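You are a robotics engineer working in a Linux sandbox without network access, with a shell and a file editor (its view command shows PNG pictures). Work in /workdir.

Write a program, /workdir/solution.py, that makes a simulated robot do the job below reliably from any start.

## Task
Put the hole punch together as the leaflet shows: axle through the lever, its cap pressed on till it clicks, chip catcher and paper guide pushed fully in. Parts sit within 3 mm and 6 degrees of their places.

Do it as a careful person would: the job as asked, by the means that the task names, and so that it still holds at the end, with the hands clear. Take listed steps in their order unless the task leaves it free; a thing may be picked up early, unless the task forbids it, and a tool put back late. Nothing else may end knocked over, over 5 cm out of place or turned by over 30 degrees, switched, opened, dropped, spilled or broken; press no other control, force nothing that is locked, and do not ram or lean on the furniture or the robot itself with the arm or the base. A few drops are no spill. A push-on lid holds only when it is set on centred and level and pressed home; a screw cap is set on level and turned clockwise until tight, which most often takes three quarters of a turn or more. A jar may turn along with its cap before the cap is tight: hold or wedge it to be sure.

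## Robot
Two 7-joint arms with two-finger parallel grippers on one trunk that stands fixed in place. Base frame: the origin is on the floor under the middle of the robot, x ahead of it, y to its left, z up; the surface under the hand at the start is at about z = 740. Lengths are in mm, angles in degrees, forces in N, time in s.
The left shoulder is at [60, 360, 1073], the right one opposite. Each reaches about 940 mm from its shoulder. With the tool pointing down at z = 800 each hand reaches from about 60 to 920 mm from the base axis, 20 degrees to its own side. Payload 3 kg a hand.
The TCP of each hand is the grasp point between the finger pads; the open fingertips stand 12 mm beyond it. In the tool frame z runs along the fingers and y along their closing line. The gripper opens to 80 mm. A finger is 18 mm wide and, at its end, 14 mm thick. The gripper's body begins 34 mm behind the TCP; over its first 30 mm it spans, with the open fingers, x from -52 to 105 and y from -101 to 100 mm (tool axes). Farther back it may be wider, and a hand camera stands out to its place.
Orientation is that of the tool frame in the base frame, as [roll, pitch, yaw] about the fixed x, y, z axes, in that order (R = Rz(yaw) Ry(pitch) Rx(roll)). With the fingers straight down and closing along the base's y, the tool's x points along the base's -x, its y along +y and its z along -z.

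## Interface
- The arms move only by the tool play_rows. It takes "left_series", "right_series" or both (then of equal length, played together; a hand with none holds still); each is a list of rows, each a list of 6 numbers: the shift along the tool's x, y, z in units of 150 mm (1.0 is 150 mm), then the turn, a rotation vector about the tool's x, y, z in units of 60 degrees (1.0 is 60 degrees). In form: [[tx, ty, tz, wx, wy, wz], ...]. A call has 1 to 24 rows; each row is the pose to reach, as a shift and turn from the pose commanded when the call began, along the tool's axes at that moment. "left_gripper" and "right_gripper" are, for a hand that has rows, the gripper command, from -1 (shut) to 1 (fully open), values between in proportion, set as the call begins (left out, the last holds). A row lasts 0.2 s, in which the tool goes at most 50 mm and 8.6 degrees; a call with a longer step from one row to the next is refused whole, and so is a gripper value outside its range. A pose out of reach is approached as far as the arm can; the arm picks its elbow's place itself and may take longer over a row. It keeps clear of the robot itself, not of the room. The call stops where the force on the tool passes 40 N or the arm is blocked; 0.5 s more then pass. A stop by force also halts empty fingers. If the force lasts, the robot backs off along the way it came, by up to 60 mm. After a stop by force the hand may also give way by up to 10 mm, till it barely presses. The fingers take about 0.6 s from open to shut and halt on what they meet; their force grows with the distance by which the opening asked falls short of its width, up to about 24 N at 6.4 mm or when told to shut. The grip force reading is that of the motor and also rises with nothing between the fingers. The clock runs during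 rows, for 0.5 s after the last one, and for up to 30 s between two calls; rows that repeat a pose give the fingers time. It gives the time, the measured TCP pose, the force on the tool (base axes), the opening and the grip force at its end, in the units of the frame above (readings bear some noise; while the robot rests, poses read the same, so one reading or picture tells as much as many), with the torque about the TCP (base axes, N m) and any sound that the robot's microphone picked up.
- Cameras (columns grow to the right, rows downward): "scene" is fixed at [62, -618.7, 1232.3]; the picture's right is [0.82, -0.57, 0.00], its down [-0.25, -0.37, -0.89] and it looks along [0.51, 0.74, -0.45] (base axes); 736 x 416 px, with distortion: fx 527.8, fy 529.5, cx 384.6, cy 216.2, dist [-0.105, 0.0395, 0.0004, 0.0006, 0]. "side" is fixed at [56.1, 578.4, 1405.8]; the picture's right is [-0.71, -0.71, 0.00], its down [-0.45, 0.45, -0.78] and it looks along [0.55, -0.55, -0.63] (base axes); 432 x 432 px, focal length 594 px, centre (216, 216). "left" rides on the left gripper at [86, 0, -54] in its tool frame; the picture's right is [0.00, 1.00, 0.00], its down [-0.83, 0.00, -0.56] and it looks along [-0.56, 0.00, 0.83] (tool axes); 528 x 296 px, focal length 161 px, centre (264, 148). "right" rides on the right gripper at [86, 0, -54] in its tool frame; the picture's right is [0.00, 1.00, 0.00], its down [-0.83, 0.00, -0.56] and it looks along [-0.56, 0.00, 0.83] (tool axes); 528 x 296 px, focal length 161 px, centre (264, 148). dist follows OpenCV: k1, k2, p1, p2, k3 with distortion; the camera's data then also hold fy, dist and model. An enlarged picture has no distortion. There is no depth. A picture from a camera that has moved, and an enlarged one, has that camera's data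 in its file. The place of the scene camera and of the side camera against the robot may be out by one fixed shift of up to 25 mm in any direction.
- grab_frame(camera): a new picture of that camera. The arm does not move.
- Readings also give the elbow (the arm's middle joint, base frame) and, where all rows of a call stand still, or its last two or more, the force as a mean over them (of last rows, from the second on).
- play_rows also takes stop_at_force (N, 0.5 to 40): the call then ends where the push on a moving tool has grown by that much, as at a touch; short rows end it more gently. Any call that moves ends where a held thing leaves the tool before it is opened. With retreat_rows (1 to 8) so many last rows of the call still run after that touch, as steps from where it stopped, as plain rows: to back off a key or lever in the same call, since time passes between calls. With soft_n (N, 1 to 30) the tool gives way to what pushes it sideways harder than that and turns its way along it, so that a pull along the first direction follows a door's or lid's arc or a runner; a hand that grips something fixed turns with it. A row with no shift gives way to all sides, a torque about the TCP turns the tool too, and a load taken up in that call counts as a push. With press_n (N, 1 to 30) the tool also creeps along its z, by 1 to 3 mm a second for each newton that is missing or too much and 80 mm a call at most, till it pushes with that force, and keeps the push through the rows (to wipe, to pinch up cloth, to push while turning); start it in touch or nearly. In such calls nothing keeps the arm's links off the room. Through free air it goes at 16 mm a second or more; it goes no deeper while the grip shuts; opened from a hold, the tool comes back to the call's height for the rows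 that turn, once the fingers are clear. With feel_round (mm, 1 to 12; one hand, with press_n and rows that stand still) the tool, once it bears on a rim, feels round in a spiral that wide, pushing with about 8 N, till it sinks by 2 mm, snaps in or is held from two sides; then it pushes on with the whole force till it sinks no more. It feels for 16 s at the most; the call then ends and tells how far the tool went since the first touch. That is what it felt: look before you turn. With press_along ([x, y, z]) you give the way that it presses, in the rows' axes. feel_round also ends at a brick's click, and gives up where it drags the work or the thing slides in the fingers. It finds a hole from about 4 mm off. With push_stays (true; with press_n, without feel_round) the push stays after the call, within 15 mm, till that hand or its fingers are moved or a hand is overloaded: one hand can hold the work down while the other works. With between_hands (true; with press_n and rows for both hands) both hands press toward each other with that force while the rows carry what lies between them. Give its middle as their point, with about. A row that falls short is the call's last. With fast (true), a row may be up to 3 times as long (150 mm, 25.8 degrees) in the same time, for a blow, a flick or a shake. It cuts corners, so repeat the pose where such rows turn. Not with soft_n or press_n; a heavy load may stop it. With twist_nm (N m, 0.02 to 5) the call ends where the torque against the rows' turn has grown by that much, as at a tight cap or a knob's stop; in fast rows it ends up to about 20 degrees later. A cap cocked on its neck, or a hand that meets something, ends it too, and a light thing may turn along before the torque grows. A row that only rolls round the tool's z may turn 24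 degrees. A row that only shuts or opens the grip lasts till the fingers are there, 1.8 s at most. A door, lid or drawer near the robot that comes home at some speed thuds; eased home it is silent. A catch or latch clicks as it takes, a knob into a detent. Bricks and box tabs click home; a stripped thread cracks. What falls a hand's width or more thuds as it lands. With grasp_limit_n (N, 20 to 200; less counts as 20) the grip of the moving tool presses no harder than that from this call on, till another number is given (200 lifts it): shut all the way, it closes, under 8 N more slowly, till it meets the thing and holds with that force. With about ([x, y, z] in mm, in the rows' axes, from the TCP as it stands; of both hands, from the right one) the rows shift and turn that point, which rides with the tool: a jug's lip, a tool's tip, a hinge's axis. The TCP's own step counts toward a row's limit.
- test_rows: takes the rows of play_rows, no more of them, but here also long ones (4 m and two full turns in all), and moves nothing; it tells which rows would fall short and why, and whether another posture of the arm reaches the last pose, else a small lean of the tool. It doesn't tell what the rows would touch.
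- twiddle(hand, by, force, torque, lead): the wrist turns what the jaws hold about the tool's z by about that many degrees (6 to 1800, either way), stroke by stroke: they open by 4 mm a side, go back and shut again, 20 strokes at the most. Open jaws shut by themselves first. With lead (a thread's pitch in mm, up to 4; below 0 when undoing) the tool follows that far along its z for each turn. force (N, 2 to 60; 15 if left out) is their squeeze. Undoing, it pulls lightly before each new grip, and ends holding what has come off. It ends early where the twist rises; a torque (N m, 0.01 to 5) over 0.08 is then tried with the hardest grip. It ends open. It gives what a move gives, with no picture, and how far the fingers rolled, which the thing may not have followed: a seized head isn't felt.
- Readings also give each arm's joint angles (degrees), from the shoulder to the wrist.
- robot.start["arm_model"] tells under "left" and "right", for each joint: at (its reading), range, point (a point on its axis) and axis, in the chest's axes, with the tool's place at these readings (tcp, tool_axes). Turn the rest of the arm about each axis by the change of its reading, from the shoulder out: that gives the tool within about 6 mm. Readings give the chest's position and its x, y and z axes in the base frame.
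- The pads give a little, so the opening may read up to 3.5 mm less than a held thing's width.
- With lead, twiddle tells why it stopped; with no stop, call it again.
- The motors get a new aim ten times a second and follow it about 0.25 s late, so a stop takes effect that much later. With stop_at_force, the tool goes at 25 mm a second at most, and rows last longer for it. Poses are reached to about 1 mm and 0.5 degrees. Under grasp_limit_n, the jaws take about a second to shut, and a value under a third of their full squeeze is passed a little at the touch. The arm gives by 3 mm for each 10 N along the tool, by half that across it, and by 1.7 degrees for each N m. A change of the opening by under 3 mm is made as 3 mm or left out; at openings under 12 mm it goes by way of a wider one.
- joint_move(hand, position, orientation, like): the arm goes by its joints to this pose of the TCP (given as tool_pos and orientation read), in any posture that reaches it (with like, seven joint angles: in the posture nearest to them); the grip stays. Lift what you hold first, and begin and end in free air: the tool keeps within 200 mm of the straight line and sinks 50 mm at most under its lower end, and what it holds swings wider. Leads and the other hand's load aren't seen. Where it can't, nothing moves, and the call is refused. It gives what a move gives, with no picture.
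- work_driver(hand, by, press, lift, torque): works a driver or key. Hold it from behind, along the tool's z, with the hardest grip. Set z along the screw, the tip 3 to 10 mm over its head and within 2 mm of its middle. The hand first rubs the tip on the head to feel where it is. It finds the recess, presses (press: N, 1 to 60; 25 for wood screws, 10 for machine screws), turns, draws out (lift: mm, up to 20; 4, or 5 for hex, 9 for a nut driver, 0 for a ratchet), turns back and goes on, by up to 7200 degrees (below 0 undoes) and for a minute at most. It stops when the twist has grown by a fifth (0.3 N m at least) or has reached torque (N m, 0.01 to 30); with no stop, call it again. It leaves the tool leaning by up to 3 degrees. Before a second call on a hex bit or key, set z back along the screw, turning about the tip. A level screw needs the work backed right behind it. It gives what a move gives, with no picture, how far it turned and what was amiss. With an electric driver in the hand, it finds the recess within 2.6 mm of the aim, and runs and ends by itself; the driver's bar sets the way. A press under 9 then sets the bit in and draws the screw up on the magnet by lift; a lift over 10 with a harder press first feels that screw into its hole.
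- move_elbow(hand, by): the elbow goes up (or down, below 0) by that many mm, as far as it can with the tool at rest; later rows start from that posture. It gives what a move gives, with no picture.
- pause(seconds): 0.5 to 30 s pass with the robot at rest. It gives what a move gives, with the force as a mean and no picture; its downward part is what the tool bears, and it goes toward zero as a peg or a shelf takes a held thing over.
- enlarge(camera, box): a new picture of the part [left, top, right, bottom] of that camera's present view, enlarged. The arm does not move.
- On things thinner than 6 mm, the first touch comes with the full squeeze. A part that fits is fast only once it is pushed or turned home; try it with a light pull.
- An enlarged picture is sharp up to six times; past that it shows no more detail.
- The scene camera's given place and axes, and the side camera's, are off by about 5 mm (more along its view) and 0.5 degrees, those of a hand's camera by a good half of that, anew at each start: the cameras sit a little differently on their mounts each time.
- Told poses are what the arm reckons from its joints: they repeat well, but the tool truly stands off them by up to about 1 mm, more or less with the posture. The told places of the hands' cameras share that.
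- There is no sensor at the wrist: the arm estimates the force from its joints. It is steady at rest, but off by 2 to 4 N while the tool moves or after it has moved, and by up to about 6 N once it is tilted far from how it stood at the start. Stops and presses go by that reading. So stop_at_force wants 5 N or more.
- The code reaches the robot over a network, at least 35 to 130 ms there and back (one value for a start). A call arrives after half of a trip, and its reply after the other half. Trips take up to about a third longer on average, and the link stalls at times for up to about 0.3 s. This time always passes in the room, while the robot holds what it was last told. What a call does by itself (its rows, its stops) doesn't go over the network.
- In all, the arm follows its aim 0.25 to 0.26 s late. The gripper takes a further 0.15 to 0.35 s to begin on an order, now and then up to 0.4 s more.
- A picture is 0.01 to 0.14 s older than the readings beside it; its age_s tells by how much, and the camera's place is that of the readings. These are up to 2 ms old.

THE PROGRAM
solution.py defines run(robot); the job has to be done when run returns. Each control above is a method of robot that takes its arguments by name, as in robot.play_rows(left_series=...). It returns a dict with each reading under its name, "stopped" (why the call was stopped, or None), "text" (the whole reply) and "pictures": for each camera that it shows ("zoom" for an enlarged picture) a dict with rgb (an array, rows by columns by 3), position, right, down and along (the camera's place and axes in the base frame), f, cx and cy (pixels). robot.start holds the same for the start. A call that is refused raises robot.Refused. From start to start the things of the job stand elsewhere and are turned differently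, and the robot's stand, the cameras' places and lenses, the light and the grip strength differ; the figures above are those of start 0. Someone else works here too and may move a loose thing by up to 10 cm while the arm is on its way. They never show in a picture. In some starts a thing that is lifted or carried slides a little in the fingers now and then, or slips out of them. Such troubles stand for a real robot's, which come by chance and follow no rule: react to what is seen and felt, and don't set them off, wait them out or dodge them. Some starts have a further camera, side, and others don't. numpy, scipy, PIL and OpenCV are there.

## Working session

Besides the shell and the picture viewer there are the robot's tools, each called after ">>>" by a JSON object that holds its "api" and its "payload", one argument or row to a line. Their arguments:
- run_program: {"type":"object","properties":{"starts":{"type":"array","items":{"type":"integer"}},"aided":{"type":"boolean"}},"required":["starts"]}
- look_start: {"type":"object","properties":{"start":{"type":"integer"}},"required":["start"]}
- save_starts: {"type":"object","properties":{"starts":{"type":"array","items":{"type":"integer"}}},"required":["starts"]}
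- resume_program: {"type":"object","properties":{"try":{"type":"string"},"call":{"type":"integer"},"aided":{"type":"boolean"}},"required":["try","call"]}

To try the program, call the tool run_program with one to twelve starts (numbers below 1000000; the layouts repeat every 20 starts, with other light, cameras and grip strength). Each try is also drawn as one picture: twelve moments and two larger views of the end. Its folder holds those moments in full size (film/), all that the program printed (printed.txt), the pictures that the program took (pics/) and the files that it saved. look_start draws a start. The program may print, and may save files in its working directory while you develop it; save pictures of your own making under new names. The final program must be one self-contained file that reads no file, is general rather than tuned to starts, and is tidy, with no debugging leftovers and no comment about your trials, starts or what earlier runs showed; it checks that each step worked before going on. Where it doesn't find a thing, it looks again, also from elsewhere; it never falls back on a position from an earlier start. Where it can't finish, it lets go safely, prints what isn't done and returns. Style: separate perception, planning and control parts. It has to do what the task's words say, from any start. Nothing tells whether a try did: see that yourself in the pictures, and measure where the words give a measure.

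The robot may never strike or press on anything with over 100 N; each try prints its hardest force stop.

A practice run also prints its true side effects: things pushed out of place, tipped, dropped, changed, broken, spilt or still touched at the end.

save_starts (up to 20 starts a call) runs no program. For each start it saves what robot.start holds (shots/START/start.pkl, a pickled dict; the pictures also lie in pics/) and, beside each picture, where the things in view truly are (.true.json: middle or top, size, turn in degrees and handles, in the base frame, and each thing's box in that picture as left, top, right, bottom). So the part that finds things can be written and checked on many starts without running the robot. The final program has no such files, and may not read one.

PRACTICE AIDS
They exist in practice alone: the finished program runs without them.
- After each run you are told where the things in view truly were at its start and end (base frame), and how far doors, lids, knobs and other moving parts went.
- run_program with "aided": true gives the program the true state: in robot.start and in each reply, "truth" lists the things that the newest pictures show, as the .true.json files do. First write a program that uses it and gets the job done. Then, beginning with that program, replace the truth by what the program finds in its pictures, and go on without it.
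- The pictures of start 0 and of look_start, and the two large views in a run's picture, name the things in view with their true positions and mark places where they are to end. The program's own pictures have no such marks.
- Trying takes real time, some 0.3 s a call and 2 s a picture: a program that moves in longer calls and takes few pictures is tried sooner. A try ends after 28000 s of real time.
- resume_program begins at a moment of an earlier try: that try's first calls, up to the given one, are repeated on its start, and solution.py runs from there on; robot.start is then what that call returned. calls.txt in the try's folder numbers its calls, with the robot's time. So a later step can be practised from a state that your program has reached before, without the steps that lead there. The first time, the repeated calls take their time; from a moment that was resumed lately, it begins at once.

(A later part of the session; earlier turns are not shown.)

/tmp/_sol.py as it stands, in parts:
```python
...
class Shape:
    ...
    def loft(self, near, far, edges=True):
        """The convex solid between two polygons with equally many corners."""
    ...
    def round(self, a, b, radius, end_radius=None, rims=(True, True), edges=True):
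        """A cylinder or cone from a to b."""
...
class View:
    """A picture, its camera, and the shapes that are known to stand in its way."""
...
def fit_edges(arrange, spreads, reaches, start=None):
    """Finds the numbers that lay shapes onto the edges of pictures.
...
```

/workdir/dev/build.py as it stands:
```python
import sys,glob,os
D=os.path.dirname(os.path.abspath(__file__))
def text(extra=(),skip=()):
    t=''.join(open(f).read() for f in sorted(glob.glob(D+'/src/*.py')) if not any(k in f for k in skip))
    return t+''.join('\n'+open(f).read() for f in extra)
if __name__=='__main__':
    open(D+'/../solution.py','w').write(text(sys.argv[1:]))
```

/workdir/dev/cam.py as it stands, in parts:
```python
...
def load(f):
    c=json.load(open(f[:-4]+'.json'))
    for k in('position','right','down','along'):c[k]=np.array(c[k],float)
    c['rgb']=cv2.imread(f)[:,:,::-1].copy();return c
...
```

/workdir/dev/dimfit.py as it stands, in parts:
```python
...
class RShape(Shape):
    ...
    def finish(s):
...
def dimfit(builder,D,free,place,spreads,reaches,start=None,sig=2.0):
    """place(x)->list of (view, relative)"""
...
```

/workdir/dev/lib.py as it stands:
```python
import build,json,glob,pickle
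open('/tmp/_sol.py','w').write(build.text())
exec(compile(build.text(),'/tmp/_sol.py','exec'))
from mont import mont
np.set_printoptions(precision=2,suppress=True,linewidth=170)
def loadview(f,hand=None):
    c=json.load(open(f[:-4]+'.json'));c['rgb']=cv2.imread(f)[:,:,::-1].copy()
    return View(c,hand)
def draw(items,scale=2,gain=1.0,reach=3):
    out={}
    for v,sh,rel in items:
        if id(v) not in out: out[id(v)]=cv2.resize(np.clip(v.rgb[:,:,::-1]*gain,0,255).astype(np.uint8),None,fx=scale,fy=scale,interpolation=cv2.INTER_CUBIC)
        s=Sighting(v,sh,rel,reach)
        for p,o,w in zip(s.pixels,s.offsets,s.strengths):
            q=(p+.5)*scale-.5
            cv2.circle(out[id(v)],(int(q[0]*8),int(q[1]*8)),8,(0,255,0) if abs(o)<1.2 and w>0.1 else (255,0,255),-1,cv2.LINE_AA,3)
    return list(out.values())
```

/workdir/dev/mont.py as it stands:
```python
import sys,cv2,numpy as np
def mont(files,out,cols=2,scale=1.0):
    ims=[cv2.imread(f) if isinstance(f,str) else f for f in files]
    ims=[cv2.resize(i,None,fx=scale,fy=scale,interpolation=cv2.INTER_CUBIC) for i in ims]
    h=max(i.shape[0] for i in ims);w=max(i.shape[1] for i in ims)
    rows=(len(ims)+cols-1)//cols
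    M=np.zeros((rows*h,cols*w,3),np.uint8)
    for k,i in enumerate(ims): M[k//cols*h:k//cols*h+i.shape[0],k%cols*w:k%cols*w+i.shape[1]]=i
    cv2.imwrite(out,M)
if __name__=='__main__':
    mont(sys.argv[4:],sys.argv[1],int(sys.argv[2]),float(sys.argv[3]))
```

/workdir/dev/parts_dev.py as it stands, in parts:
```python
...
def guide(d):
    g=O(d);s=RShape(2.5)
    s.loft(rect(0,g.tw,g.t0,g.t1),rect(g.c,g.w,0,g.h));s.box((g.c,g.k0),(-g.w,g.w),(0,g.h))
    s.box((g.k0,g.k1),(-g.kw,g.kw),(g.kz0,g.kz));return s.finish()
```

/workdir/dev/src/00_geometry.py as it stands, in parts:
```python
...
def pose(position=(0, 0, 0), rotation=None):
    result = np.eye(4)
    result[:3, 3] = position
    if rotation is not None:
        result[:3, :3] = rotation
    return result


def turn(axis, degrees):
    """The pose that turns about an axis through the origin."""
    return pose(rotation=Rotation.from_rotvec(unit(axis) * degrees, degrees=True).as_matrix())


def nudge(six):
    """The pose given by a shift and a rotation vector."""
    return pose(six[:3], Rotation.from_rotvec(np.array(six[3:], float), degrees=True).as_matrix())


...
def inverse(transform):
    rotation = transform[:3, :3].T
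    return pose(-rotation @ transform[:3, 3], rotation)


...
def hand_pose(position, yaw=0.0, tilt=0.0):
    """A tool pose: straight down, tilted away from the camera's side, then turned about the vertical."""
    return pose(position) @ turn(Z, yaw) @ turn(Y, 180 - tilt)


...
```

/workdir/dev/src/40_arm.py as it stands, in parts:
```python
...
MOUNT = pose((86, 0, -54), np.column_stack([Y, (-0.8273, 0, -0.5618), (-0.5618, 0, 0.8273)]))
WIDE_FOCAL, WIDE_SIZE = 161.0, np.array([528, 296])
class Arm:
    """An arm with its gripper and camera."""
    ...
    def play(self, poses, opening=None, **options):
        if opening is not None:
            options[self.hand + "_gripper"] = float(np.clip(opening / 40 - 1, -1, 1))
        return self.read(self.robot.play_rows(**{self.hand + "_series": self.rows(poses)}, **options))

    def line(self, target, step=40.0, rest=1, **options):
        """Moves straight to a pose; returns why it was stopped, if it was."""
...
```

>>> {"api": "run_program", "payload": {
  "starts": [0],
  "aided": true
}}

```text
start 0: the program ran to its end; ended at 38 s after 42 calls; force stops 0; side effects: none; picture: runs/008_start0/film.png
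truly, at the start (base frame, mm): return spring middle [458.0, 116.0, 750.0], turned 160.0 degrees; punch pin middle [652.0, 136.0, 754.0], turned 15.0 degrees; return spring middle [654.0, -55.0, 758.0], turned 86.0 degrees; punch pin middle [536.0, -151.0, 754.0], turned 166.0 degrees; punch lever middle [660.0, 237.0, 771.0], turned -180.0 degrees; lever axle middle [704.0, -141.0, 766.0], turned -180.0 degrees; chip catcher middle [424.0, -195.0, 758.0], turned -166.0 degrees; paper guide middle [475.0, 296.0, 763.0], turned 10.0 degrees; axle cap middle [579.0, -219.0, 761.0], turned 146.0 degrees; punch frame middle [630.0, 35.0, 795.0], turned -90.0 degrees; punch kit board middle [600.0, 35.0, 754.0], turned -90.0 degrees; hole punch leaflet middle [889.0, 4.0, 873.0], turned -87.0 degrees; teal t-shirt middle [562.0, 477.0, 784.0], its own corners (two of the hem, then the upper outer ends) [[570.0, 383.0, 743.0], [544.0, 487.0, 742.0], [691.0, 397.0, 752.0], [503.0, 408.0, 741.0]], the middle of its top edge [594.0, 587.0, 744.0], 12% lying open
truly, at the end (base frame, mm): return spring middle [458.0, 116.0, 750.0], turned 160.0 degrees; punch pin middle [652.0, 136.0, 754.0], turned 15.0 degrees; return spring middle [654.0, -55.0, 758.0], turned 86.0 degrees; punch pin middle [536.0, -151.0, 754.0], turned 166.0 degrees; punch lever middle [660.0, 237.0, 771.0], turned -180.0 degrees; lever axle middle [704.0, -141.0, 766.0], turned -180.0 degrees; chip catcher middle [424.0, -195.0, 758.0], turned -166.0 degrees; paper guide middle [475.0, 296.0, 763.0], turned 10.0 degrees; axle cap middle [579.0, -219.0, 761.0], turned 146.0 degrees; punch frame middle [633.0, 44.0, 795.0], turned -94.0 degrees; punch kit board middle [600.0, 35.0, 754.0], turned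 -90.0 degrees; hole punch leaflet middle [889.0, 4.0, 873.0], turned -87.0 degrees; teal t-shirt middle [562.0, 477.0, 784.0], its own corners (two of the hem, then the upper outer ends) [[570.0, 383.0, 743.0], [544.0, 487.0, 742.0], [691.0, 397.0, 752.0], [503.0, 408.0, 741.0]], the middle of its top edge [594.0, 587.0, 744.0], 12% lying open
left mount [ 0.89  0.06 -0.37 -0.02 -0.03 -0.04]
right mount [-0.18 -1.34 -0.5  -0.06  0.02 -0.02]
dict_keys(['stopped', 'text', '4.35 times; it has an f, cx and cy of its own', 'truth', 'pictures'])
[-0.21  0.28 -0.57 -0.08  0.4   0.1 ] [ 0.8 -0.1 -1.1] 20.4
[ 0.05  0.5   0.7   0.02 -0.3   0.1 ] [ 0.  -1.5 -0.2] 21.4
[ 0.06  0.48 -0.52  0.02 -0.3   0.1 ] [ 0.3  0.4 -1. ] 22.4
[ 0.41 -0.6   0.03 -0.31  0.4  -0.2 ] [ 0.2  0.9 -1.6] 23.6
[-0.62 -0.12 -0.24  0.09  0.1  -0.2 ] [-0.6  0.9 -0.2] 24.6
[-0.62 -0.12 -0.24  0.11  0.1   0.3 ] [-0.5  1.9  0.2] 25.7
[ 0.69  0.61  0.02  0.38 -0.2   0.2 ] [ 2.2  1.7 -0.9] 26.9
[ 0.06 -0.04  0.15 -0.01  0.1   0.1 ] [ 1.9  1.  -1.7] 27.9
[ 0.06 -0.04  0.15  0.04  0.1  -0.4 ] [ 2.2  0.7 -2. ] 28.9
t: 28.9
left_tool_pos: [610.5, 234.8, 1070.2]
left_orientation: [180.0, -20.9, 179.9]
left_force: [-0.2, 1.0, 0.0]
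left_ft_torque: [0.1, -0.12, 0.1]
left_gripper_width: 14.0
left_finger_force: 0.1
left_joint angles: [7.2, 16.0, 4.7, 95.0, 2.9, 89.6, 11.3]
left_elbow: [224.0, 332.0, 1353.7]
right_tool_pos: [494.9, -134.2, 861.7]
right_orientation: [180.0, -6.1, -159.6]
right_force: [2.2, 0.7, -2.0]
right_ft_torque: [-0.05, 0.28, -0.09]
right_gripper_width: 14.0
right_finger_force: 0.1
right_joint angles: [14.4, 13.7, 12.5, 135.2, -3.7, 37.5, 9.4]
right_elbow: [204.2, -305.0, 1361.1]
right joints allow a turn about the tool's z of: [110.0, -250.0]
chest position: [0.2, 0.1, 1073.1]
chest axes: [[1.0, 0.0, 0.0], [0.0, 1.0, 0.0], [0.0, 0.0, 1.0]]
None [-50.2 -61.6  26. ] [-0.6 -2.4 -1.5]
t: 34.7
left_tool_pos: [610.4, 234.7, 1070.2]
left_orientation: [180.0, -20.9, 179.9]
left_force: [-0.3, 0.8, -0.5]
left_ft_torque: [-0.06, -0.04, 0.02]
left_gripper_width: 14.0
left_finger_force: 0.0
left_joint angles: [7.2, 16.0, 4.7, 95.0, 2.9, 89.6, 11.3]
left_elbow: [224.0, 332.0, 1353.7]
right_tool_pos: [579.8, -26.6, 774.0]
right_orientation: [-179.7, 0.0, 179.8]
right_force: [-0.6, -2.4, -1.5]
right_ft_torque: [-0.25, 0.03, -0.08]
right_gripper_width: 0.0
right_finger_force: 18.9
right_joint angles: [26.4, 38.9, 6.1, 110.3, -7.8, 31.3, 38.1]
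right_elbow: [291.0, -235.2, 1266.9]
right joints allow a turn about the tool's z of: [120.0, -280.0]
chest position: [0.2, -0.0, 1073.1]
chest axes: [[1.0, 0.0, 0.0], [0.0, 1.0, 0.0001], [0.0, -0.0001, 1.0]]
```

```bash
cd /workdir/dev
cat > t4.py <<'E'
from lib import *
L=pickle.load(open('../runs/008_start0/log.pkl','rb'))
ims=[]
for h in('left','right'):
    M=np.zeros((800,1008,3),np.uint8)
    for p in L[h,'tiles']:
        u=int(round(504-p['cx']));v=int(round(592-p['cy']));print(p['f'],p['cx'],p['cy'],u,v)
        M[v:v+296,u:u+528]=p['rgb']
    ims.append(M[::-1,::-1,::-1])
mont(ims,'/tmp/m.png',2,0.8)
E
ls ../runs/008_start0; python3 t4.py
```

```text
calls.txt
film
film.png
log.pkl
pics
printed.txt
solution.py
643.8 504.0 592.0 0 0
643.8 24.0 592.0 480 0
643.8 504.0 340.0 0 252
643.8 24.0 340.0 480 252
643.8 504.0 88.0 0 504
643.8 24.0 88.0 480 504
643.8 504.0 592.0 0 0
643.8 24.0 592.0 480 0
643.8 504.0 340.0 0 252
643.8 24.0 340.0 480 252
643.8 504.0 88.0 0 504
643.8 24.0 88.0 480 504
```

View /tmp/m.png

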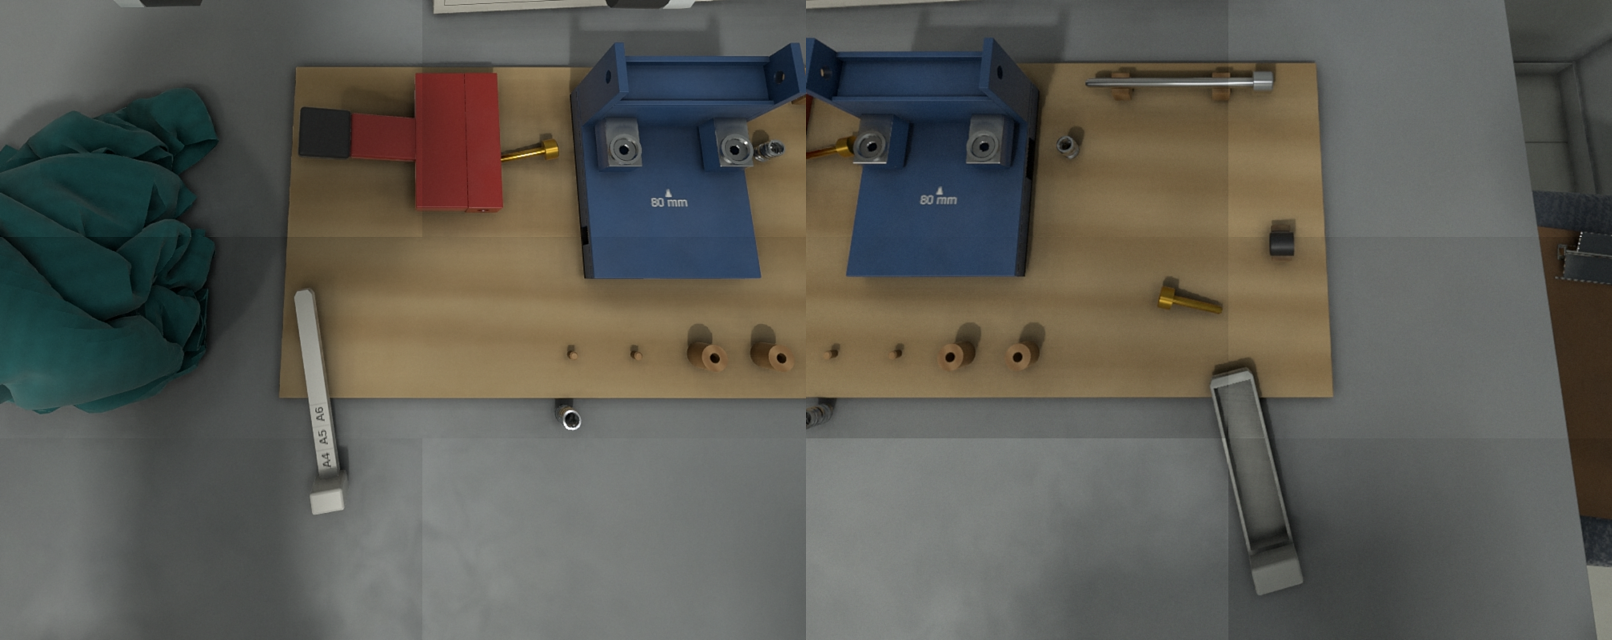

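```bash
cd /workdir/dev; cat > p1.py <<'E'
import pickle
def run(robot):
    A={h:Arm(robot,h) for h in('left','right')}
    tr={t['name']:t for t in robot.start['truth']}
    F=np.array(tr['punch frame']['centre'])-(0,0,47)
    log={'F':F,'start':{k:v for k,v in robot.start.items() if k!='pictures'}}
    for h,a in A.items():
        a.line(hand_pose((F[0]-45,F[1]+a.side*170,1130),0,-21),rest=2)
    for h,a in A.items():
        r=robot.grab_frame(camera=h);pic=r['pictures'][h];log[h,'wide']=pic;log[h,'tool']=a.tool
        log[h,'tiles']=[]
        for v in(37,100,163):
            for u in(204,324):
                r=robot.enlarge(camera=h,box=[u-66,v-37,u+66,v+37]);log[h,'tiles'].append(r['pictures']['zoom'])
        log[h,'fing']=[]
        for w,z in((80,2.4),(44,3.3),(14,4.4)):
            a.play([a.tool]*6,opening=w)
            hw=np.round(WIDE_SIZE/z/2).astype(int)
            r=robot.enlarge(camera=h,box=[int(264-hw[0]),int(220-hw[1]),int(264+hw[0]),int(220+hw[1])]);log[h,'fing'].append((r['pictures']['zoom'],a.opening,a.tool))
    log['truth']=robot.start['truth']
    pickle.dump(log,open('log.pkl','wb'))
E
python3 build.py p1.py
```

```text
(no output)
```

>>> {"api": "run_program", "payload": {
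  "starts": [22,23,25,26,32,34,35,36,37,38],
  "aided": true
}}

```text
start 22: the program ran to its end; ended at 17 s after 28 calls; force stops 0; side effects: none; picture: runs/009_start22/film.png
truly, at the start (base frame, mm): return spring middle [670.0, 130.0, 758.0], turned -89.0 degrees; punch pin middle [463.0, 33.0, 750.0], turned -117.0 degrees; return spring middle [590.0, 133.0, 758.0], turned 90.0 degrees; punch pin middle [435.0, -23.0, 746.0], turned -50.0 degrees; punch lever middle [660.0, 237.0, 771.0], turned -180.0 degrees; lever axle middle [704.0, -141.0, 766.0], turned -180.0 degrees; chip catcher middle [464.0, -140.0, 760.0], turned -100.0 degrees; paper guide middle [504.0, 306.0, 762.0], turned -28.0 degrees; axle cap middle [579.0, -219.0, 761.0], turned 146.0 degrees; teal t-shirt middle [562.0, 477.0, 784.0], its own corners (two of the hem, then the upper outer ends) [[570.0, 383.0, 743.0], [544.0, 487.0, 742.0], [691.0, 397.0, 752.0], [503.0, 408.0, 741.0]], the middle of its top edge [594.0, 587.0, 744.0], 12% lying open; punch frame middle [630.0, 35.0, 795.0], turned -90.0 degrees; punch kit board middle [600.0, 35.0, 754.0], turned -90.0 degrees
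truly, at the end (base frame, mm): return spring middle [670.0, 130.0, 758.0], turned -89.0 degrees; punch pin middle [463.0, 33.0, 750.0], turned -117.0 degrees; return spring middle [590.0, 133.0, 758.0], turned 90.0 degrees; punch pin middle [435.0, -23.0, 746.0], turned -50.0 degrees; punch lever middle [660.0, 237.0, 771.0], turned -180.0 degrees; lever axle middle [704.0, -141.0, 766.0], turned -180.0 degrees; chip catcher middle [464.0, -140.0, 760.0], turned -100.0 degrees; paper guide middle [504.0, 306.0, 762.0], turned -28.0 degrees; axle cap middle [579.0, -219.0, 761.0], turned 146.0 degrees; punch frame middle [630.0, 35.0, 795.0], turned -90.0 degrees; punch kit board middle [600.0, 35.0, 754.0], turned -90.0 degrees; teal t-shirt middle [562.0, 477.0, 784.0], its own corners (two of the hem, then the upper outer ends) [[570.0, 383.0, 743.0], [544.0, 487.0, 742.0], [691.0, 397.0, 752.0], [503.0, 408.0, 741.0]], the middle of its top edge [594.0, 587.0, 744.0], 12% lying open; hole punch leaflet middle [887.0, -2.0, 873.0], turned -95.0 degrees

start 23: the program ran to its end; ended at 17 s after 28 calls; force stops 0; side effects: none; picture: runs/009_start23/film.png
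truly, at the start (base frame, mm): return spring middle [556.0, 13.0, 747.0], turned -90.0 degrees; punch pin middle [561.0, 152.0, 750.0], turned -80.0 degrees; return spring middle [594.0, 74.0, 758.0], turned 41.0 degrees; punch pin middle [538.0, -251.0, 746.0], turned 46.0 degrees; punch lever middle [733.0, 195.0, 760.0], turned -38.0 degrees; lever axle middle [804.0, -192.0, 766.0], turned -180.0 degrees; chip catcher middle [718.0, -376.0, 753.0], turned -25.0 degrees; paper guide middle [553.0, 252.0, 754.0], turned -112.0 degrees; axle cap middle [679.0, -269.0, 761.0], turned 146.0 degrees; punch kit board middle [700.0, -15.0, 754.0], turned -90.0 degrees; punch frame middle [730.0, -15.0, 795.0], turned -90.0 degrees
truly, at the end (base frame, mm): return spring middle [556.0, 13.0, 747.0], turned -90.0 degrees; punch pin middle [561.0, 152.0, 750.0], turned -80.0 degrees; return spring middle [594.0, 74.0, 758.0], turned 41.0 degrees; punch pin middle [538.0, -251.0, 746.0], turned 46.0 degrees; punch lever middle [733.0, 195.0, 760.0], turned -38.0 degrees; lever axle middle [804.0, -192.0, 766.0], turned -180.0 degrees; chip catcher middle [718.0, -376.0, 753.0], turned -25.0 degrees; paper guide middle [553.0, 252.0, 754.0], turned -112.0 degrees; axle cap middle [679.0, -269.0, 761.0], turned 146.0 degrees; punch frame middle [730.0, -15.0, 795.0], turned -90.0 degrees; punch kit board middle [700.0, -15.0, 754.0], turned -90.0 degrees; teal t-shirt middle [662.0, 427.0, 784.0], its own corners (two of the hem, then the upper outer ends) [[670.0, 333.0, 743.0], [644.0, 437.0, 742.0], [791.0, 346.0, 752.0], [603.0, 358.0, 741.0]], the middle of its top edge [694.0, 537.0, 744.0], 12% lying open; hole punch leaflet middle [979.0, -7.0, 873.0], turned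 -96.0 degrees

start 25: the program ran to its end; ended at 18 s after 28 calls; force stops 0; side effects: none; picture: runs/009_start25/film.png
truly, at the start (base frame, mm): return spring middle [741.0, 120.0, 750.0], turned 125.0 degrees; punch pin middle [663.0, -138.0, 754.0], turned -107.0 degrees; return spring middle [653.0, -210.0, 758.0], turned -22.0 degrees; punch pin middle [580.0, -91.0, 754.0], turned -70.0 degrees; punch lever middle [660.0, 262.0, 760.0], turned -54.0 degrees; lever axle middle [704.0, -141.0, 766.0], turned -180.0 degrees; chip catcher middle [596.0, -328.0, 753.0], turned 52.0 degrees; paper guide middle [527.0, 230.0, 762.0], turned -105.0 degrees; axle cap middle [579.0, -219.0, 761.0], turned 146.0 degrees; punch frame middle [630.0, 35.0, 795.0], turned -90.0 degrees; punch kit board middle [600.0, 35.0, 754.0], turned -90.0 degrees; teal t-shirt middle [562.0, 477.0, 784.0], its own corners (two of the hem, then the upper outer ends) [[570.0, 383.0, 743.0], [544.0, 487.0, 742.0], [691.0, 397.0, 752.0], [503.0, 408.0, 741.0]], the middle of its top edge [594.0, 587.0, 744.0], 12% lying open
truly, at the end (base frame, mm): return spring middle [741.0, 120.0, 750.0], turned 125.0 degrees; punch pin middle [663.0, -138.0, 754.0], turned -107.0 degrees; return spring middle [653.0, -210.0, 758.0], turned -22.0 degrees; punch pin middle [580.0, -91.0, 754.0], turned -70.0 degrees; punch lever middle [660.0, 262.0, 760.0], turned -54.0 degrees; lever axle middle [704.0, -141.0, 766.0], turned -180.0 degrees; chip catcher middle [596.0, -328.0, 753.0], turned 52.0 degrees; paper guide middle [527.0, 230.0, 762.0], turned -105.0 degrees; axle cap middle [579.0, -219.0, 761.0], turned 146.0 degrees; punch frame middle [630.0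, 35.0, 795.0], turned -90.0 degrees; punch kit board middle [600.0, 35.0, 754.0], turned -90.0 degrees; teal t-shirt middle [562.0, 477.0, 784.0], its own corners (two of the hem, then the upper outer ends) [[570.0, 383.0, 743.0], [544.0, 487.0, 742.0], [691.0, 397.0, 752.0], [503.0, 408.0, 741.0]], the middle of its top edge [594.0, 587.0, 744.0], 12% lying open

start 26: the program ran to its end; ended at 19 s after 28 calls; force stops 0; side effects: none; picture: runs/009_start26/film.png
truly, at the start (base frame, mm): return spring middle [797.0, 128.0, 747.0], turned 92.0 degrees; punch pin middle [515.0, 218.0, 751.0], turned 161.0 degrees; return spring middle [509.0, 152.0, 750.0], turned -175.0 degrees; punch pin middle [545.0, -154.0, 752.0], turned 129.0 degrees; punch lever middle [710.0, 336.0, 771.0], turned -180.0 degrees; lever axle middle [754.0, -42.0, 766.0], turned -180.0 degrees; chip catcher middle [466.0, 92.0, 753.0], turned -86.0 degrees; paper guide middle [522.0, 388.0, 762.0], turned -151.0 degrees; axle cap middle [629.0, -119.0, 761.0], turned 146.0 degrees; teal t-shirt middle [612.0, 577.0, 784.0], its own corners (two of the hem, then the upper outer ends) [[620.0, 483.0, 743.0], [594.0, 587.0, 742.0], [741.0, 496.0, 752.0], [553.0, 508.0, 741.0]], the middle of its top edge [644.0, 687.0, 744.0], 12% lying open; punch frame middle [680.0, 135.0, 795.0], turned -90.0 degrees; punch kit board middle [650.0, 135.0, 754.0], turned -90.0 degrees
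truly, at the end (base frame, mm): return spring middle [797.0, 128.0, 747.0], turned 92.0 degrees; punch pin middle [515.0, 218.0, 751.0], turned 161.0 degrees; return spring middle [509.0, 152.0, 750.0], turned -175.0 degrees; punch pin middle [545.0, -154.0, 752.0], turned 129.0 degrees; punch lever middle [710.0, 336.0, 771.0], turned -180.0 degrees; lever axle middle [754.0, -42.0, 766.0], turned -180.0 degrees; chip catcher middle [466.0, 92.0, 753.0], turned -86.0 degrees; paper guide middle [522.0, 388.0, 762.0], turned -151.0 degrees; axle cap middle [629.0, -119.0, 761.0], turned 146.0 degrees; punch frame middle [680.0, 135.0, 795.0], turned -90.0 degrees; punch kit board middle [650.0, 135.0, 754.0], turned -90.0 degrees; hole punch leaflet middle [935.0, 71.0, 873.0], turned -85.0 degrees; teal t-shirt middle [612.0, 577.0, 784.0], its own corners (two of the hem, then the upper outer ends) [[620.0, 483.0, 743.0], [594.0, 587.0, 742.0], [741.0, 496.0, 752.0], [553.0, 508.0, 741.0]], the middle of its top edge [644.0, 687.0, 744.0], 12% lying open

start 32: the program ran to its end; ended at 19 s after 28 calls; force stops 0; side effects: none; picture: runs/009_start32/film.png
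truly, at the start (base frame, mm): return spring middle [454.0, -61.0, 747.0], turned 86.0 degrees; punch pin middle [454.0, -101.0, 751.0], turned 88.0 degrees; return spring middle [472.0, -13.0, 758.0], turned 89.0 degrees; punch pin middle [460.0, -359.0, 746.0], turned 24.0 degrees; punch lever middle [632.0, 104.0, 771.0], turned 68.0 degrees; lever axle middle [704.0, -242.0, 766.0], turned -180.0 degrees; chip catcher middle [380.0, -196.0, 753.0], turned -89.0 degrees; paper guide middle [446.0, 123.0, 759.0], turned -58.0 degrees; axle cap middle [579.0, -319.0, 761.0], turned 146.0 degrees; punch frame middle [630.0, -65.0, 795.0], turned -90.0 degrees; hole punch leaflet middle [894.0, 19.0, 873.0], turned -91.0 degrees; teal t-shirt middle [562.0, 377.0, 784.0], its own corners (two of the hem, then the upper outer ends) [[570.0, 283.0, 743.0], [544.0, 387.0, 742.0], [691.0, 296.0, 752.0], [503.0, 308.0, 741.0]], the middle of its top edge [594.0, 487.0, 744.0], 12% lying open; punch kit board middle [600.0, -65.0, 754.0], turned -90.0 degrees
truly, at the end (base frame, mm): return spring middle [454.0, -61.0, 747.0], turned 86.0 degrees; punch pin middle [454.0, -101.0, 751.0], turned 88.0 degrees; return spring middle [472.0, -13.0, 758.0], turned 89.0 degrees; punch pin middle [460.0, -359.0, 746.0], turned 24.0 degrees; punch lever middle [632.0, 104.0, 771.0], turned 68.0 degrees; lever axle middle [704.0, -242.0, 766.0], turned -180.0 degrees; chip catcher middle [380.0, -196.0, 753.0], turned -89.0 degrees; paper guide middle [446.0, 123.0, 759.0], turned -58.0 degrees; axle cap middle [579.0, -319.0, 761.0], turned 146.0 degrees; punch frame middle [630.0, -65.0, 795.0], turned -90.0 degrees; punch kit board middle [600.0, -65.0, 754.0], turned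 -90.0 degrees; hole punch leaflet middle [894.0, 19.0, 873.0], turned -91.0 degrees; teal t-shirt middle [562.0, 377.0, 784.0], its own corners (two of the hem, then the upper outer ends) [[570.0, 283.0, 743.0], [544.0, 387.0, 742.0], [691.0, 296.0, 752.0], [503.0, 308.0, 741.0]], the middle of its top edge [594.0, 487.0, 744.0], 12% lying open

start 34: the program ran to its end; ended at 20 s after 28 calls; force stops 0; side effects: none; picture: runs/009_start34/film.png
truly, at the start (base frame, mm): return spring middle [547.0, 285.0, 758.0], turned -74.0 degrees; punch pin middle [500.0, 115.0, 772.0], turned -90.0 degrees; return spring middle [515.0, 206.0, 758.0], turned 39.0 degrees; punch pin middle [585.0, -87.0, 754.0], turned -80.0 degrees; punch lever middle [660.0, 336.0, 771.0], turned -180.0 degrees; lever axle middle [704.0, -42.0, 766.0], turned -180.0 degrees; chip catcher middle [564.0, -225.0, 753.0], turned 81.0 degrees; paper guide middle [486.0, 413.0, 762.0], turned -172.0 degrees; axle cap middle [579.0, -119.0, 761.0], turned 146.0 degrees; punch kit board middle [600.0, 135.0, 754.0], turned -90.0 degrees; punch frame middle [630.0, 135.0, 795.0], turned -90.0 degrees; teal t-shirt middle [562.0, 577.0, 784.0], its own corners (two of the hem, then the upper outer ends) [[570.0, 483.0, 743.0], [544.0, 587.0, 742.0], [691.0, 496.0, 752.0], [503.0, 508.0, 741.0]], the middle of its top edge [594.0, 687.0, 744.0], 12% lying open
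truly, at the end (base frame, mm): return spring middle [547.0, 285.0, 758.0], turned -74.0 degrees; punch pin middle [500.0, 115.0, 772.0], turned -90.0 degrees; return spring middle [515.0, 206.0, 758.0], turned 39.0 degrees; punch pin middle [585.0, -87.0, 754.0], turned -80.0 degrees; punch lever middle [660.0, 336.0, 771.0], turned -180.0 degrees; lever axle middle [704.0, -42.0, 766.0], turned -180.0 degrees; chip catcher middle [564.0, -225.0, 753.0], turned 81.0 degrees; paper guide middle [486.0, 413.0, 762.0], turned -172.0 degrees; axle cap middle [579.0, -119.0, 761.0], turned 146.0 degrees; punch frame middle [630.0, 135.0, 795.0], turned -90.0 degrees; punch kit board middle [600.0, 135.0, 754.0], turned -90.0 degrees; teal t-shirt middle [562.0, 577.0, 784.0], its own corners (two of the hem, then the upper outer ends) [[570.0, 483.0, 743.0], [544.0, 587.0, 742.0], [691.0, 496.0, 752.0], [503.0, 508.0, 741.0]], the middle of its top edge [594.0, 687.0, 744.0], 12% lying open

start 35: the program ran to its end; ended at 20 s after 28 calls; force stops 0; side effects: none; picture: runs/009_start35/film.png
truly, at the start (base frame, mm): return spring middle [608.0, 272.0, 758.0], turned -78.0 degrees; punch pin middle [648.0, 219.0, 756.0], turned -158.0 degrees; return spring middle [541.0, 245.0, 758.0], turned 83.0 degrees; punch pin middle [617.0, -209.0, 746.0], turned 176.0 degrees; punch lever middle [643.0, 381.0, 760.0], turned 92.0 degrees; lever axle middle [704.0, -41.0, 766.0], turned -180.0 degrees; chip catcher middle [430.0, 3.0, 758.0], turned -31.0 degrees; paper guide middle [453.0, 337.0, 760.0], turned 58.0 degrees; axle cap middle [579.0, -119.0, 761.0], turned 146.0 degrees; teal t-shirt middle [562.0, 577.0, 784.0], its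 own corners (two of the hem, then the upper outer ends) [[570.0, 483.0, 743.0], [544.0, 587.0, 742.0], [691.0, 497.0, 752.0], [503.0, 508.0, 741.0]], the middle of its top edge [594.0, 687.0, 744.0], 12% lying open; punch frame middle [630.0, 135.0, 795.0], turned -90.0 degrees; punch kit board middle [600.0, 135.0, 754.0], turned -90.0 degrees
truly, at the end (base frame, mm): return spring middle [608.0, 272.0, 758.0], turned -78.0 degrees; punch pin middle [648.0, 219.0, 756.0], turned -158.0 degrees; return spring middle [541.0, 245.0, 758.0], turned 83.0 degrees; punch pin middle [617.0, -209.0, 746.0], turned 176.0 degrees; punch lever middle [643.0, 381.0, 760.0], turned 92.0 degrees; lever axle middle [704.0, -41.0, 766.0], turned -180.0 degrees; chip catcher middle [430.0, 3.0, 758.0], turned -31.0 degrees; paper guide middle [453.0, 337.0, 760.0], turned 58.0 degrees; axle cap middle [579.0, -119.0, 761.0], turned 146.0 degrees; punch frame middle [630.0, 135.0, 795.0], turned -90.0 degrees; punch kit board middle [600.0, 135.0, 754.0], turned -90.0 degrees; teal t-shirt middle [562.0, 577.0, 784.0], its own corners (two of the hem, then the upper outer ends) [[570.0, 483.0, 743.0], [544.0, 587.0, 742.0], [691.0, 497.0, 752.0], [503.0, 508.0, 741.0]], the middle of its top edge [594.0, 687.0, 744.0], 12% lying open

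start 36: the program ran to its end; ended at 17 s after 28 calls; force stops 0; side effects: none; picture: runs/009_start36/film.png
truly, at the start (base frame, mm): return spring middle [577.0, 119.0, 758.0], turned 161.0 degrees; punch pin middle [567.0, 159.0, 754.0], turned 93.0 degrees; return spring middle [615.0, 165.0, 758.0], turned -81.0 degrees; punch pin middle [661.0, -149.0, 754.0], turned 128.0 degrees; punch lever middle [718.0, 218.0, 771.0], turned -21.0 degrees; lever axle middle [754.0, -141.0, 766.0], turned -180.0 degrees; chip catcher middle [533.0, -277.0, 758.0], turned 146.0 degrees; paper guide middle [533.0, 299.0, 762.0], turned 103.0 degrees; axle cap middle [629.0, -219.0, 761.0], turned 146.0 degrees; teal t-shirt middle [612.0, 477.0, 784.0], its own corners (two of the hem, then the upper outer ends) [[620.0, 383.0, 743.0], [594.0, 487.0, 742.0], [741.0, 397.0, 752.0], [553.0, 408.0, 741.0]], the middle of its top edge [644.0, 587.0, 744.0], 12% lying open; punch frame middle [680.0, 35.0, 795.0], turned -90.0 degrees; punch kit board middle [650.0, 35.0, 754.0], turned -90.0 degrees
truly, at the end (base frame, mm): return spring middle [577.0, 119.0, 758.0], turned 161.0 degrees; punch pin middle [567.0, 159.0, 754.0], turned 93.0 degrees; return spring middle [615.0, 165.0, 758.0], turned -81.0 degrees; punch pin middle [661.0, -149.0, 754.0], turned 128.0 degrees; punch lever middle [718.0, 218.0, 771.0], turned -21.0 degrees; lever axle middle [754.0, -141.0, 766.0], turned -180.0 degrees; chip catcher middle [533.0, -277.0, 758.0], turned 146.0 degrees; paper guide middle [533.0, 299.0, 762.0], turned 103.0 degrees; axle cap middle [629.0, -219.0, 761.0], turned 146.0 degrees; punch frame middle [680.0, 35.0, 795.0], turned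 -90.0 degrees; punch kit board middle [650.0, 35.0, 754.0], turned -90.0 degrees; teal t-shirt middle [612.0, 477.0, 784.0], its own corners (two of the hem, then the upper outer ends) [[620.0, 383.0, 743.0], [594.0, 487.0, 742.0], [741.0, 397.0, 752.0], [553.0, 408.0, 741.0]], the middle of its top edge [644.0, 587.0, 744.0], 12% lying open

start 37: the program ran to its end; ended at 18 s after 28 calls; force stops 0; side effects: none; picture: runs/009_start37/film.png
truly, at the start (base frame, mm): return spring middle [527.0, 93.0, 758.0], turned 101.0 degrees; punch pin middle [480.0, 104.0, 754.0], turned 40.0 degrees; return spring middle [500.0, 63.0, 758.0], turned -90.0 degrees; punch pin middle [515.0, -207.0, 754.0], turned 53.0 degrees; punch lever middle [665.0, 208.0, 771.0], turned 29.0 degrees; lever axle middle [704.0, -141.0, 766.0], turned -180.0 degrees; chip catcher middle [540.0, -88.0, 761.0], turned -165.0 degrees; paper guide middle [470.0, 235.0, 762.0], turned -43.0 degrees; axle cap middle [579.0, -219.0, 761.0], turned 146.0 degrees; punch frame middle [630.0, 35.0, 795.0], turned -90.0 degrees; teal t-shirt middle [562.0, 477.0, 784.0], its own corners (two of the hem, then the upper outer ends) [[570.0, 383.0, 743.0], [544.0, 487.0, 742.0], [691.0, 397.0, 752.0], [503.0, 408.0, 741.0]], the middle of its top edge [594.0, 587.0, 744.0], 12% lying open; punch kit board middle [600.0, 35.0, 754.0], turned -90.0 degrees; hole punch leaflet middle [910.0, 97.0, 873.0], turned -88.0 degrees
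truly, at the end (base frame, mm): return spring middle [527.0, 93.0, 758.0], turned 101.0 degrees; punch pin middle [480.0, 104.0, 754.0], turned 40.0 degrees; return spring middle [500.0, 63.0, 758.0], turned -90.0 degrees; punch pin middle [515.0, -207.0, 754.0], turned 53.0 degrees; punch lever middle [665.0, 208.0, 771.0], turned 29.0 degrees; lever axle middle [704.0, -141.0, 766.0], turned -180.0 degrees; chip catcher middle [540.0, -88.0, 761.0], turned -165.0 degrees; paper guide middle [470.0, 235.0, 762.0], turned -43.0 degrees; axle cap middle [579.0, -219.0, 761.0], turned 146.0 degrees; punch frame middle [630.0, 35.0, 795.0], turned -90.0 degrees; punch kit board middle [600.0, 35.0, 754.0], turned -90.0 degrees; teal t-shirt middle [562.0, 477.0, 784.0], its own corners (two of the hem, then the upper outer ends) [[570.0, 383.0, 743.0], [544.0, 487.0, 742.0], [691.0, 397.0, 752.0], [503.0, 408.0, 741.0]], the middle of its top edge [594.0, 587.0, 744.0], 12% lying open

start 38: the program ran to its end; ended at 19 s after 28 calls; force stops 0; side effects: none; picture: runs/009_start38/film.png
truly, at the start (base frame, mm): return spring middle [601.0, 115.0, 758.0], turned -173.0 degrees; punch pin middle [694.0, 76.0, 754.0], turned 171.0 degrees; return spring middle [776.0, -3.0, 758.0], turned 75.0 degrees; punch pin middle [496.0, -186.0, 746.0], turned -61.0 degrees; punch lever middle [685.0, 235.0, 760.0], turned -93.0 degrees; lever axle middle [754.0, -192.0, 766.0], turned -180.0 degrees; chip catcher middle [419.0, -69.0, 753.0], turned -71.0 degrees; paper guide middle [504.0, 271.0, 762.0], turned -171.0 degrees; axle cap middle [629.0, -269.0, 761.0], turned 146.0 degrees; punch frame middle [680.0, -15.0, 795.0], turned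 -90.0 degrees; teal t-shirt middle [612.0, 427.0, 784.0], its own corners (two of the hem, then the upper outer ends) [[620.0, 333.0, 743.0], [594.0, 437.0, 742.0], [741.0, 346.0, 752.0], [553.0, 358.0, 741.0]], the middle of its top edge [644.0, 537.0, 744.0], 12% lying open; punch kit board middle [650.0, -15.0, 754.0], turned -90.0 degrees; hole punch leaflet middle [903.0, 5.0, 873.0], turned -90.0 degrees
truly, at the end (base frame, mm): return spring middle [601.0, 115.0, 758.0], turned -173.0 degrees; punch pin middle [694.0, 76.0, 754.0], turned 171.0 degrees; return spring middle [776.0, -3.0, 758.0], turned 75.0 degrees; punch pin middle [496.0, -186.0, 746.0], turned -61.0 degrees; punch lever middle [685.0, 235.0, 760.0], turned -93.0 degrees; lever axle middle [754.0, -192.0, 766.0], turned -180.0 degrees; chip catcher middle [419.0, -69.0, 753.0], turned -71.0 degrees; paper guide middle [504.0, 271.0, 762.0], turned -171.0 degrees; axle cap middle [629.0, -269.0, 761.0], turned 146.0 degrees; punch frame middle [680.0, -15.0, 795.0], turned -90.0 degrees; punch kit board middle [650.0, -15.0, 754.0], turned -90.0 degrees; hole punch leaflet middle [903.0, 5.0, 873.0], turned -90.0 degrees; teal t-shirt middle [612.0, 427.0, 784.0], its own corners (two of the hem, then the upper outer ends) [[620.0, 333.0, 743.0], [594.0, 437.0, 742.0], [741.0, 346.0, 752.0], [553.0, 358.0, 741.0]], the middle of its top edge [644.0, 537.0, 744.0], 12% lying open
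```

```bash
cd /workdir/dev
cat > t5.py <<'E'
from dimfit import *
PD=dict(a=8.7,a2=8.7,g0=0,g1=9.3,g1b=8.5,g2=14,g2b=12.5,z0=-7,z1=11)
def pad(d):
    g=type('o',(),d);s=RShape(1.0)
    s.loft([(-g.a,g.g0,g.z0),(g.a,g.g0,g.z0),(g.a,g.g1,g.z0),(-g.a,g.g1,g.z0)],[(-g.a,g.g0,g.z1),(g.a,g.g0,g.z1),(g.a,g.g1b,g.z1),(-g.a,g.g1b,g.z1)])
    s.loft([(-g.a,g.g1,g.z0),(g.a,g.g1,g.z0),(g.a,g.g2,g.z0),(-g.a,g.g2,g.z0)],[(-g.a,g.g1b,g.z1),(g.a,g.g1b,g.z1),(g.a,g.g2b,g.z1),(-g.a,g.g2b,g.z1)],edges=False)
    s.line((g.a,g.g2,g.z0),(g.a,g.g2b,g.z1));s.line((g.a,g.g1b,g.z1),(g.a,g.g2b,g.z1))
    return s.finish()
S=[]
for f in sorted(glob.glob('../runs/009*/log.pkl')):
    L=pickle.load(open(f,'rb'))
    for h in('left','right'): S.append([(View(p),w) for p,w,t in L[h,'fing']])
def items(s,x):
    c=inverse(MOUNT@nudge(x))
    return [(v,c@turn(Z,k)@pose((0,w/2,0))) for v,w in s for k in(0,180)]
D=PD;X0=[np.zeros(6) for s in S]
for it in range(4):
    sh=pad(D)
    for i,s in enumerate(S):
        X0[i],C=fit_edges(lambda x:[(v,sh,r) for v,r in items(s,x)],[2,2,2,.25,.25,.25],[24,20,14,10,7,4,3] if it==0 else [6,4,3],X0[i])
    D,_,its=dimfit(pad,D,[k for k in D if k!='a2'],lambda x:[q for s,y in zip(S,X0) for q in items(s,y+x)],[1e-3]*6,[6,4,3])
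X0=np.array(X0);print(X0[:8]);print(X0.mean(0),X0.std(0),np.sqrt(np.diag(C)))
mont(draw(its[:12]+its[36:42],1.1,1.6),'/tmp/m.png',3)
E
python3 t5.py
```

```text
a=8.69(0.01) g0=0.01(0.00) g1=9.30(2.00) g1b=8.50(2.00) g2=14.52(0.03) g2b=13.37(0.06) z0=-6.98(0.01) z1=10.91(0.02)
a=8.68(0.01) g0=0.00(0.00) g1=9.30(2.00) g1b=8.50(2.00) g2=14.36(0.02) g2b=14.20(0.03) z0=-6.96(0.01) z1=10.81(0.02)
a=8.66(0.01) g0=0.00(0.00) g1=9.30(2.00) g1b=8.50(2.00) g2=14.38(0.02) g2b=14.22(0.03) z0=-6.93(0.01) z1=10.73(0.02)
a=8.65(0.01) g0=0.00(0.00) g1=9.30(2.00) g1b=8.50(2.00) g2=14.40(0.02) g2b=14.24(0.03) z0=-6.91(0.01) z1=10.67(0.02)
[[ 0.17  2.3   2.43 -0.03 -0.17  0.06]
 [ 0.86  0.72  2.01 -0.02 -0.08  0.07]
 [ 0.83 -1.62 -4.02  0.07 -0.   -0.09]
 [ 0.36 -0.55 -4.55 -0.02 -0.17 -0.17]
 [-1.71 -2.97 -2.53 -0.22  0.2  -0.16]
 [ 0.33 -1.32 -0.08  0.29  0.09  0.17]
 [ 0.79 -0.   -1.29  0.01 -0.19 -0.07]
 [ 2.08 -1.68 -3.63 -0.02 -0.05  0.2 ]]
[ 0.28 -0.1  -0.91  0.04 -0.04 -0.03] [1.23 1.61 2.49 0.13 0.12 0.15] [0.32 0.29 0.18 0.19 0.16 0.1 ]
```

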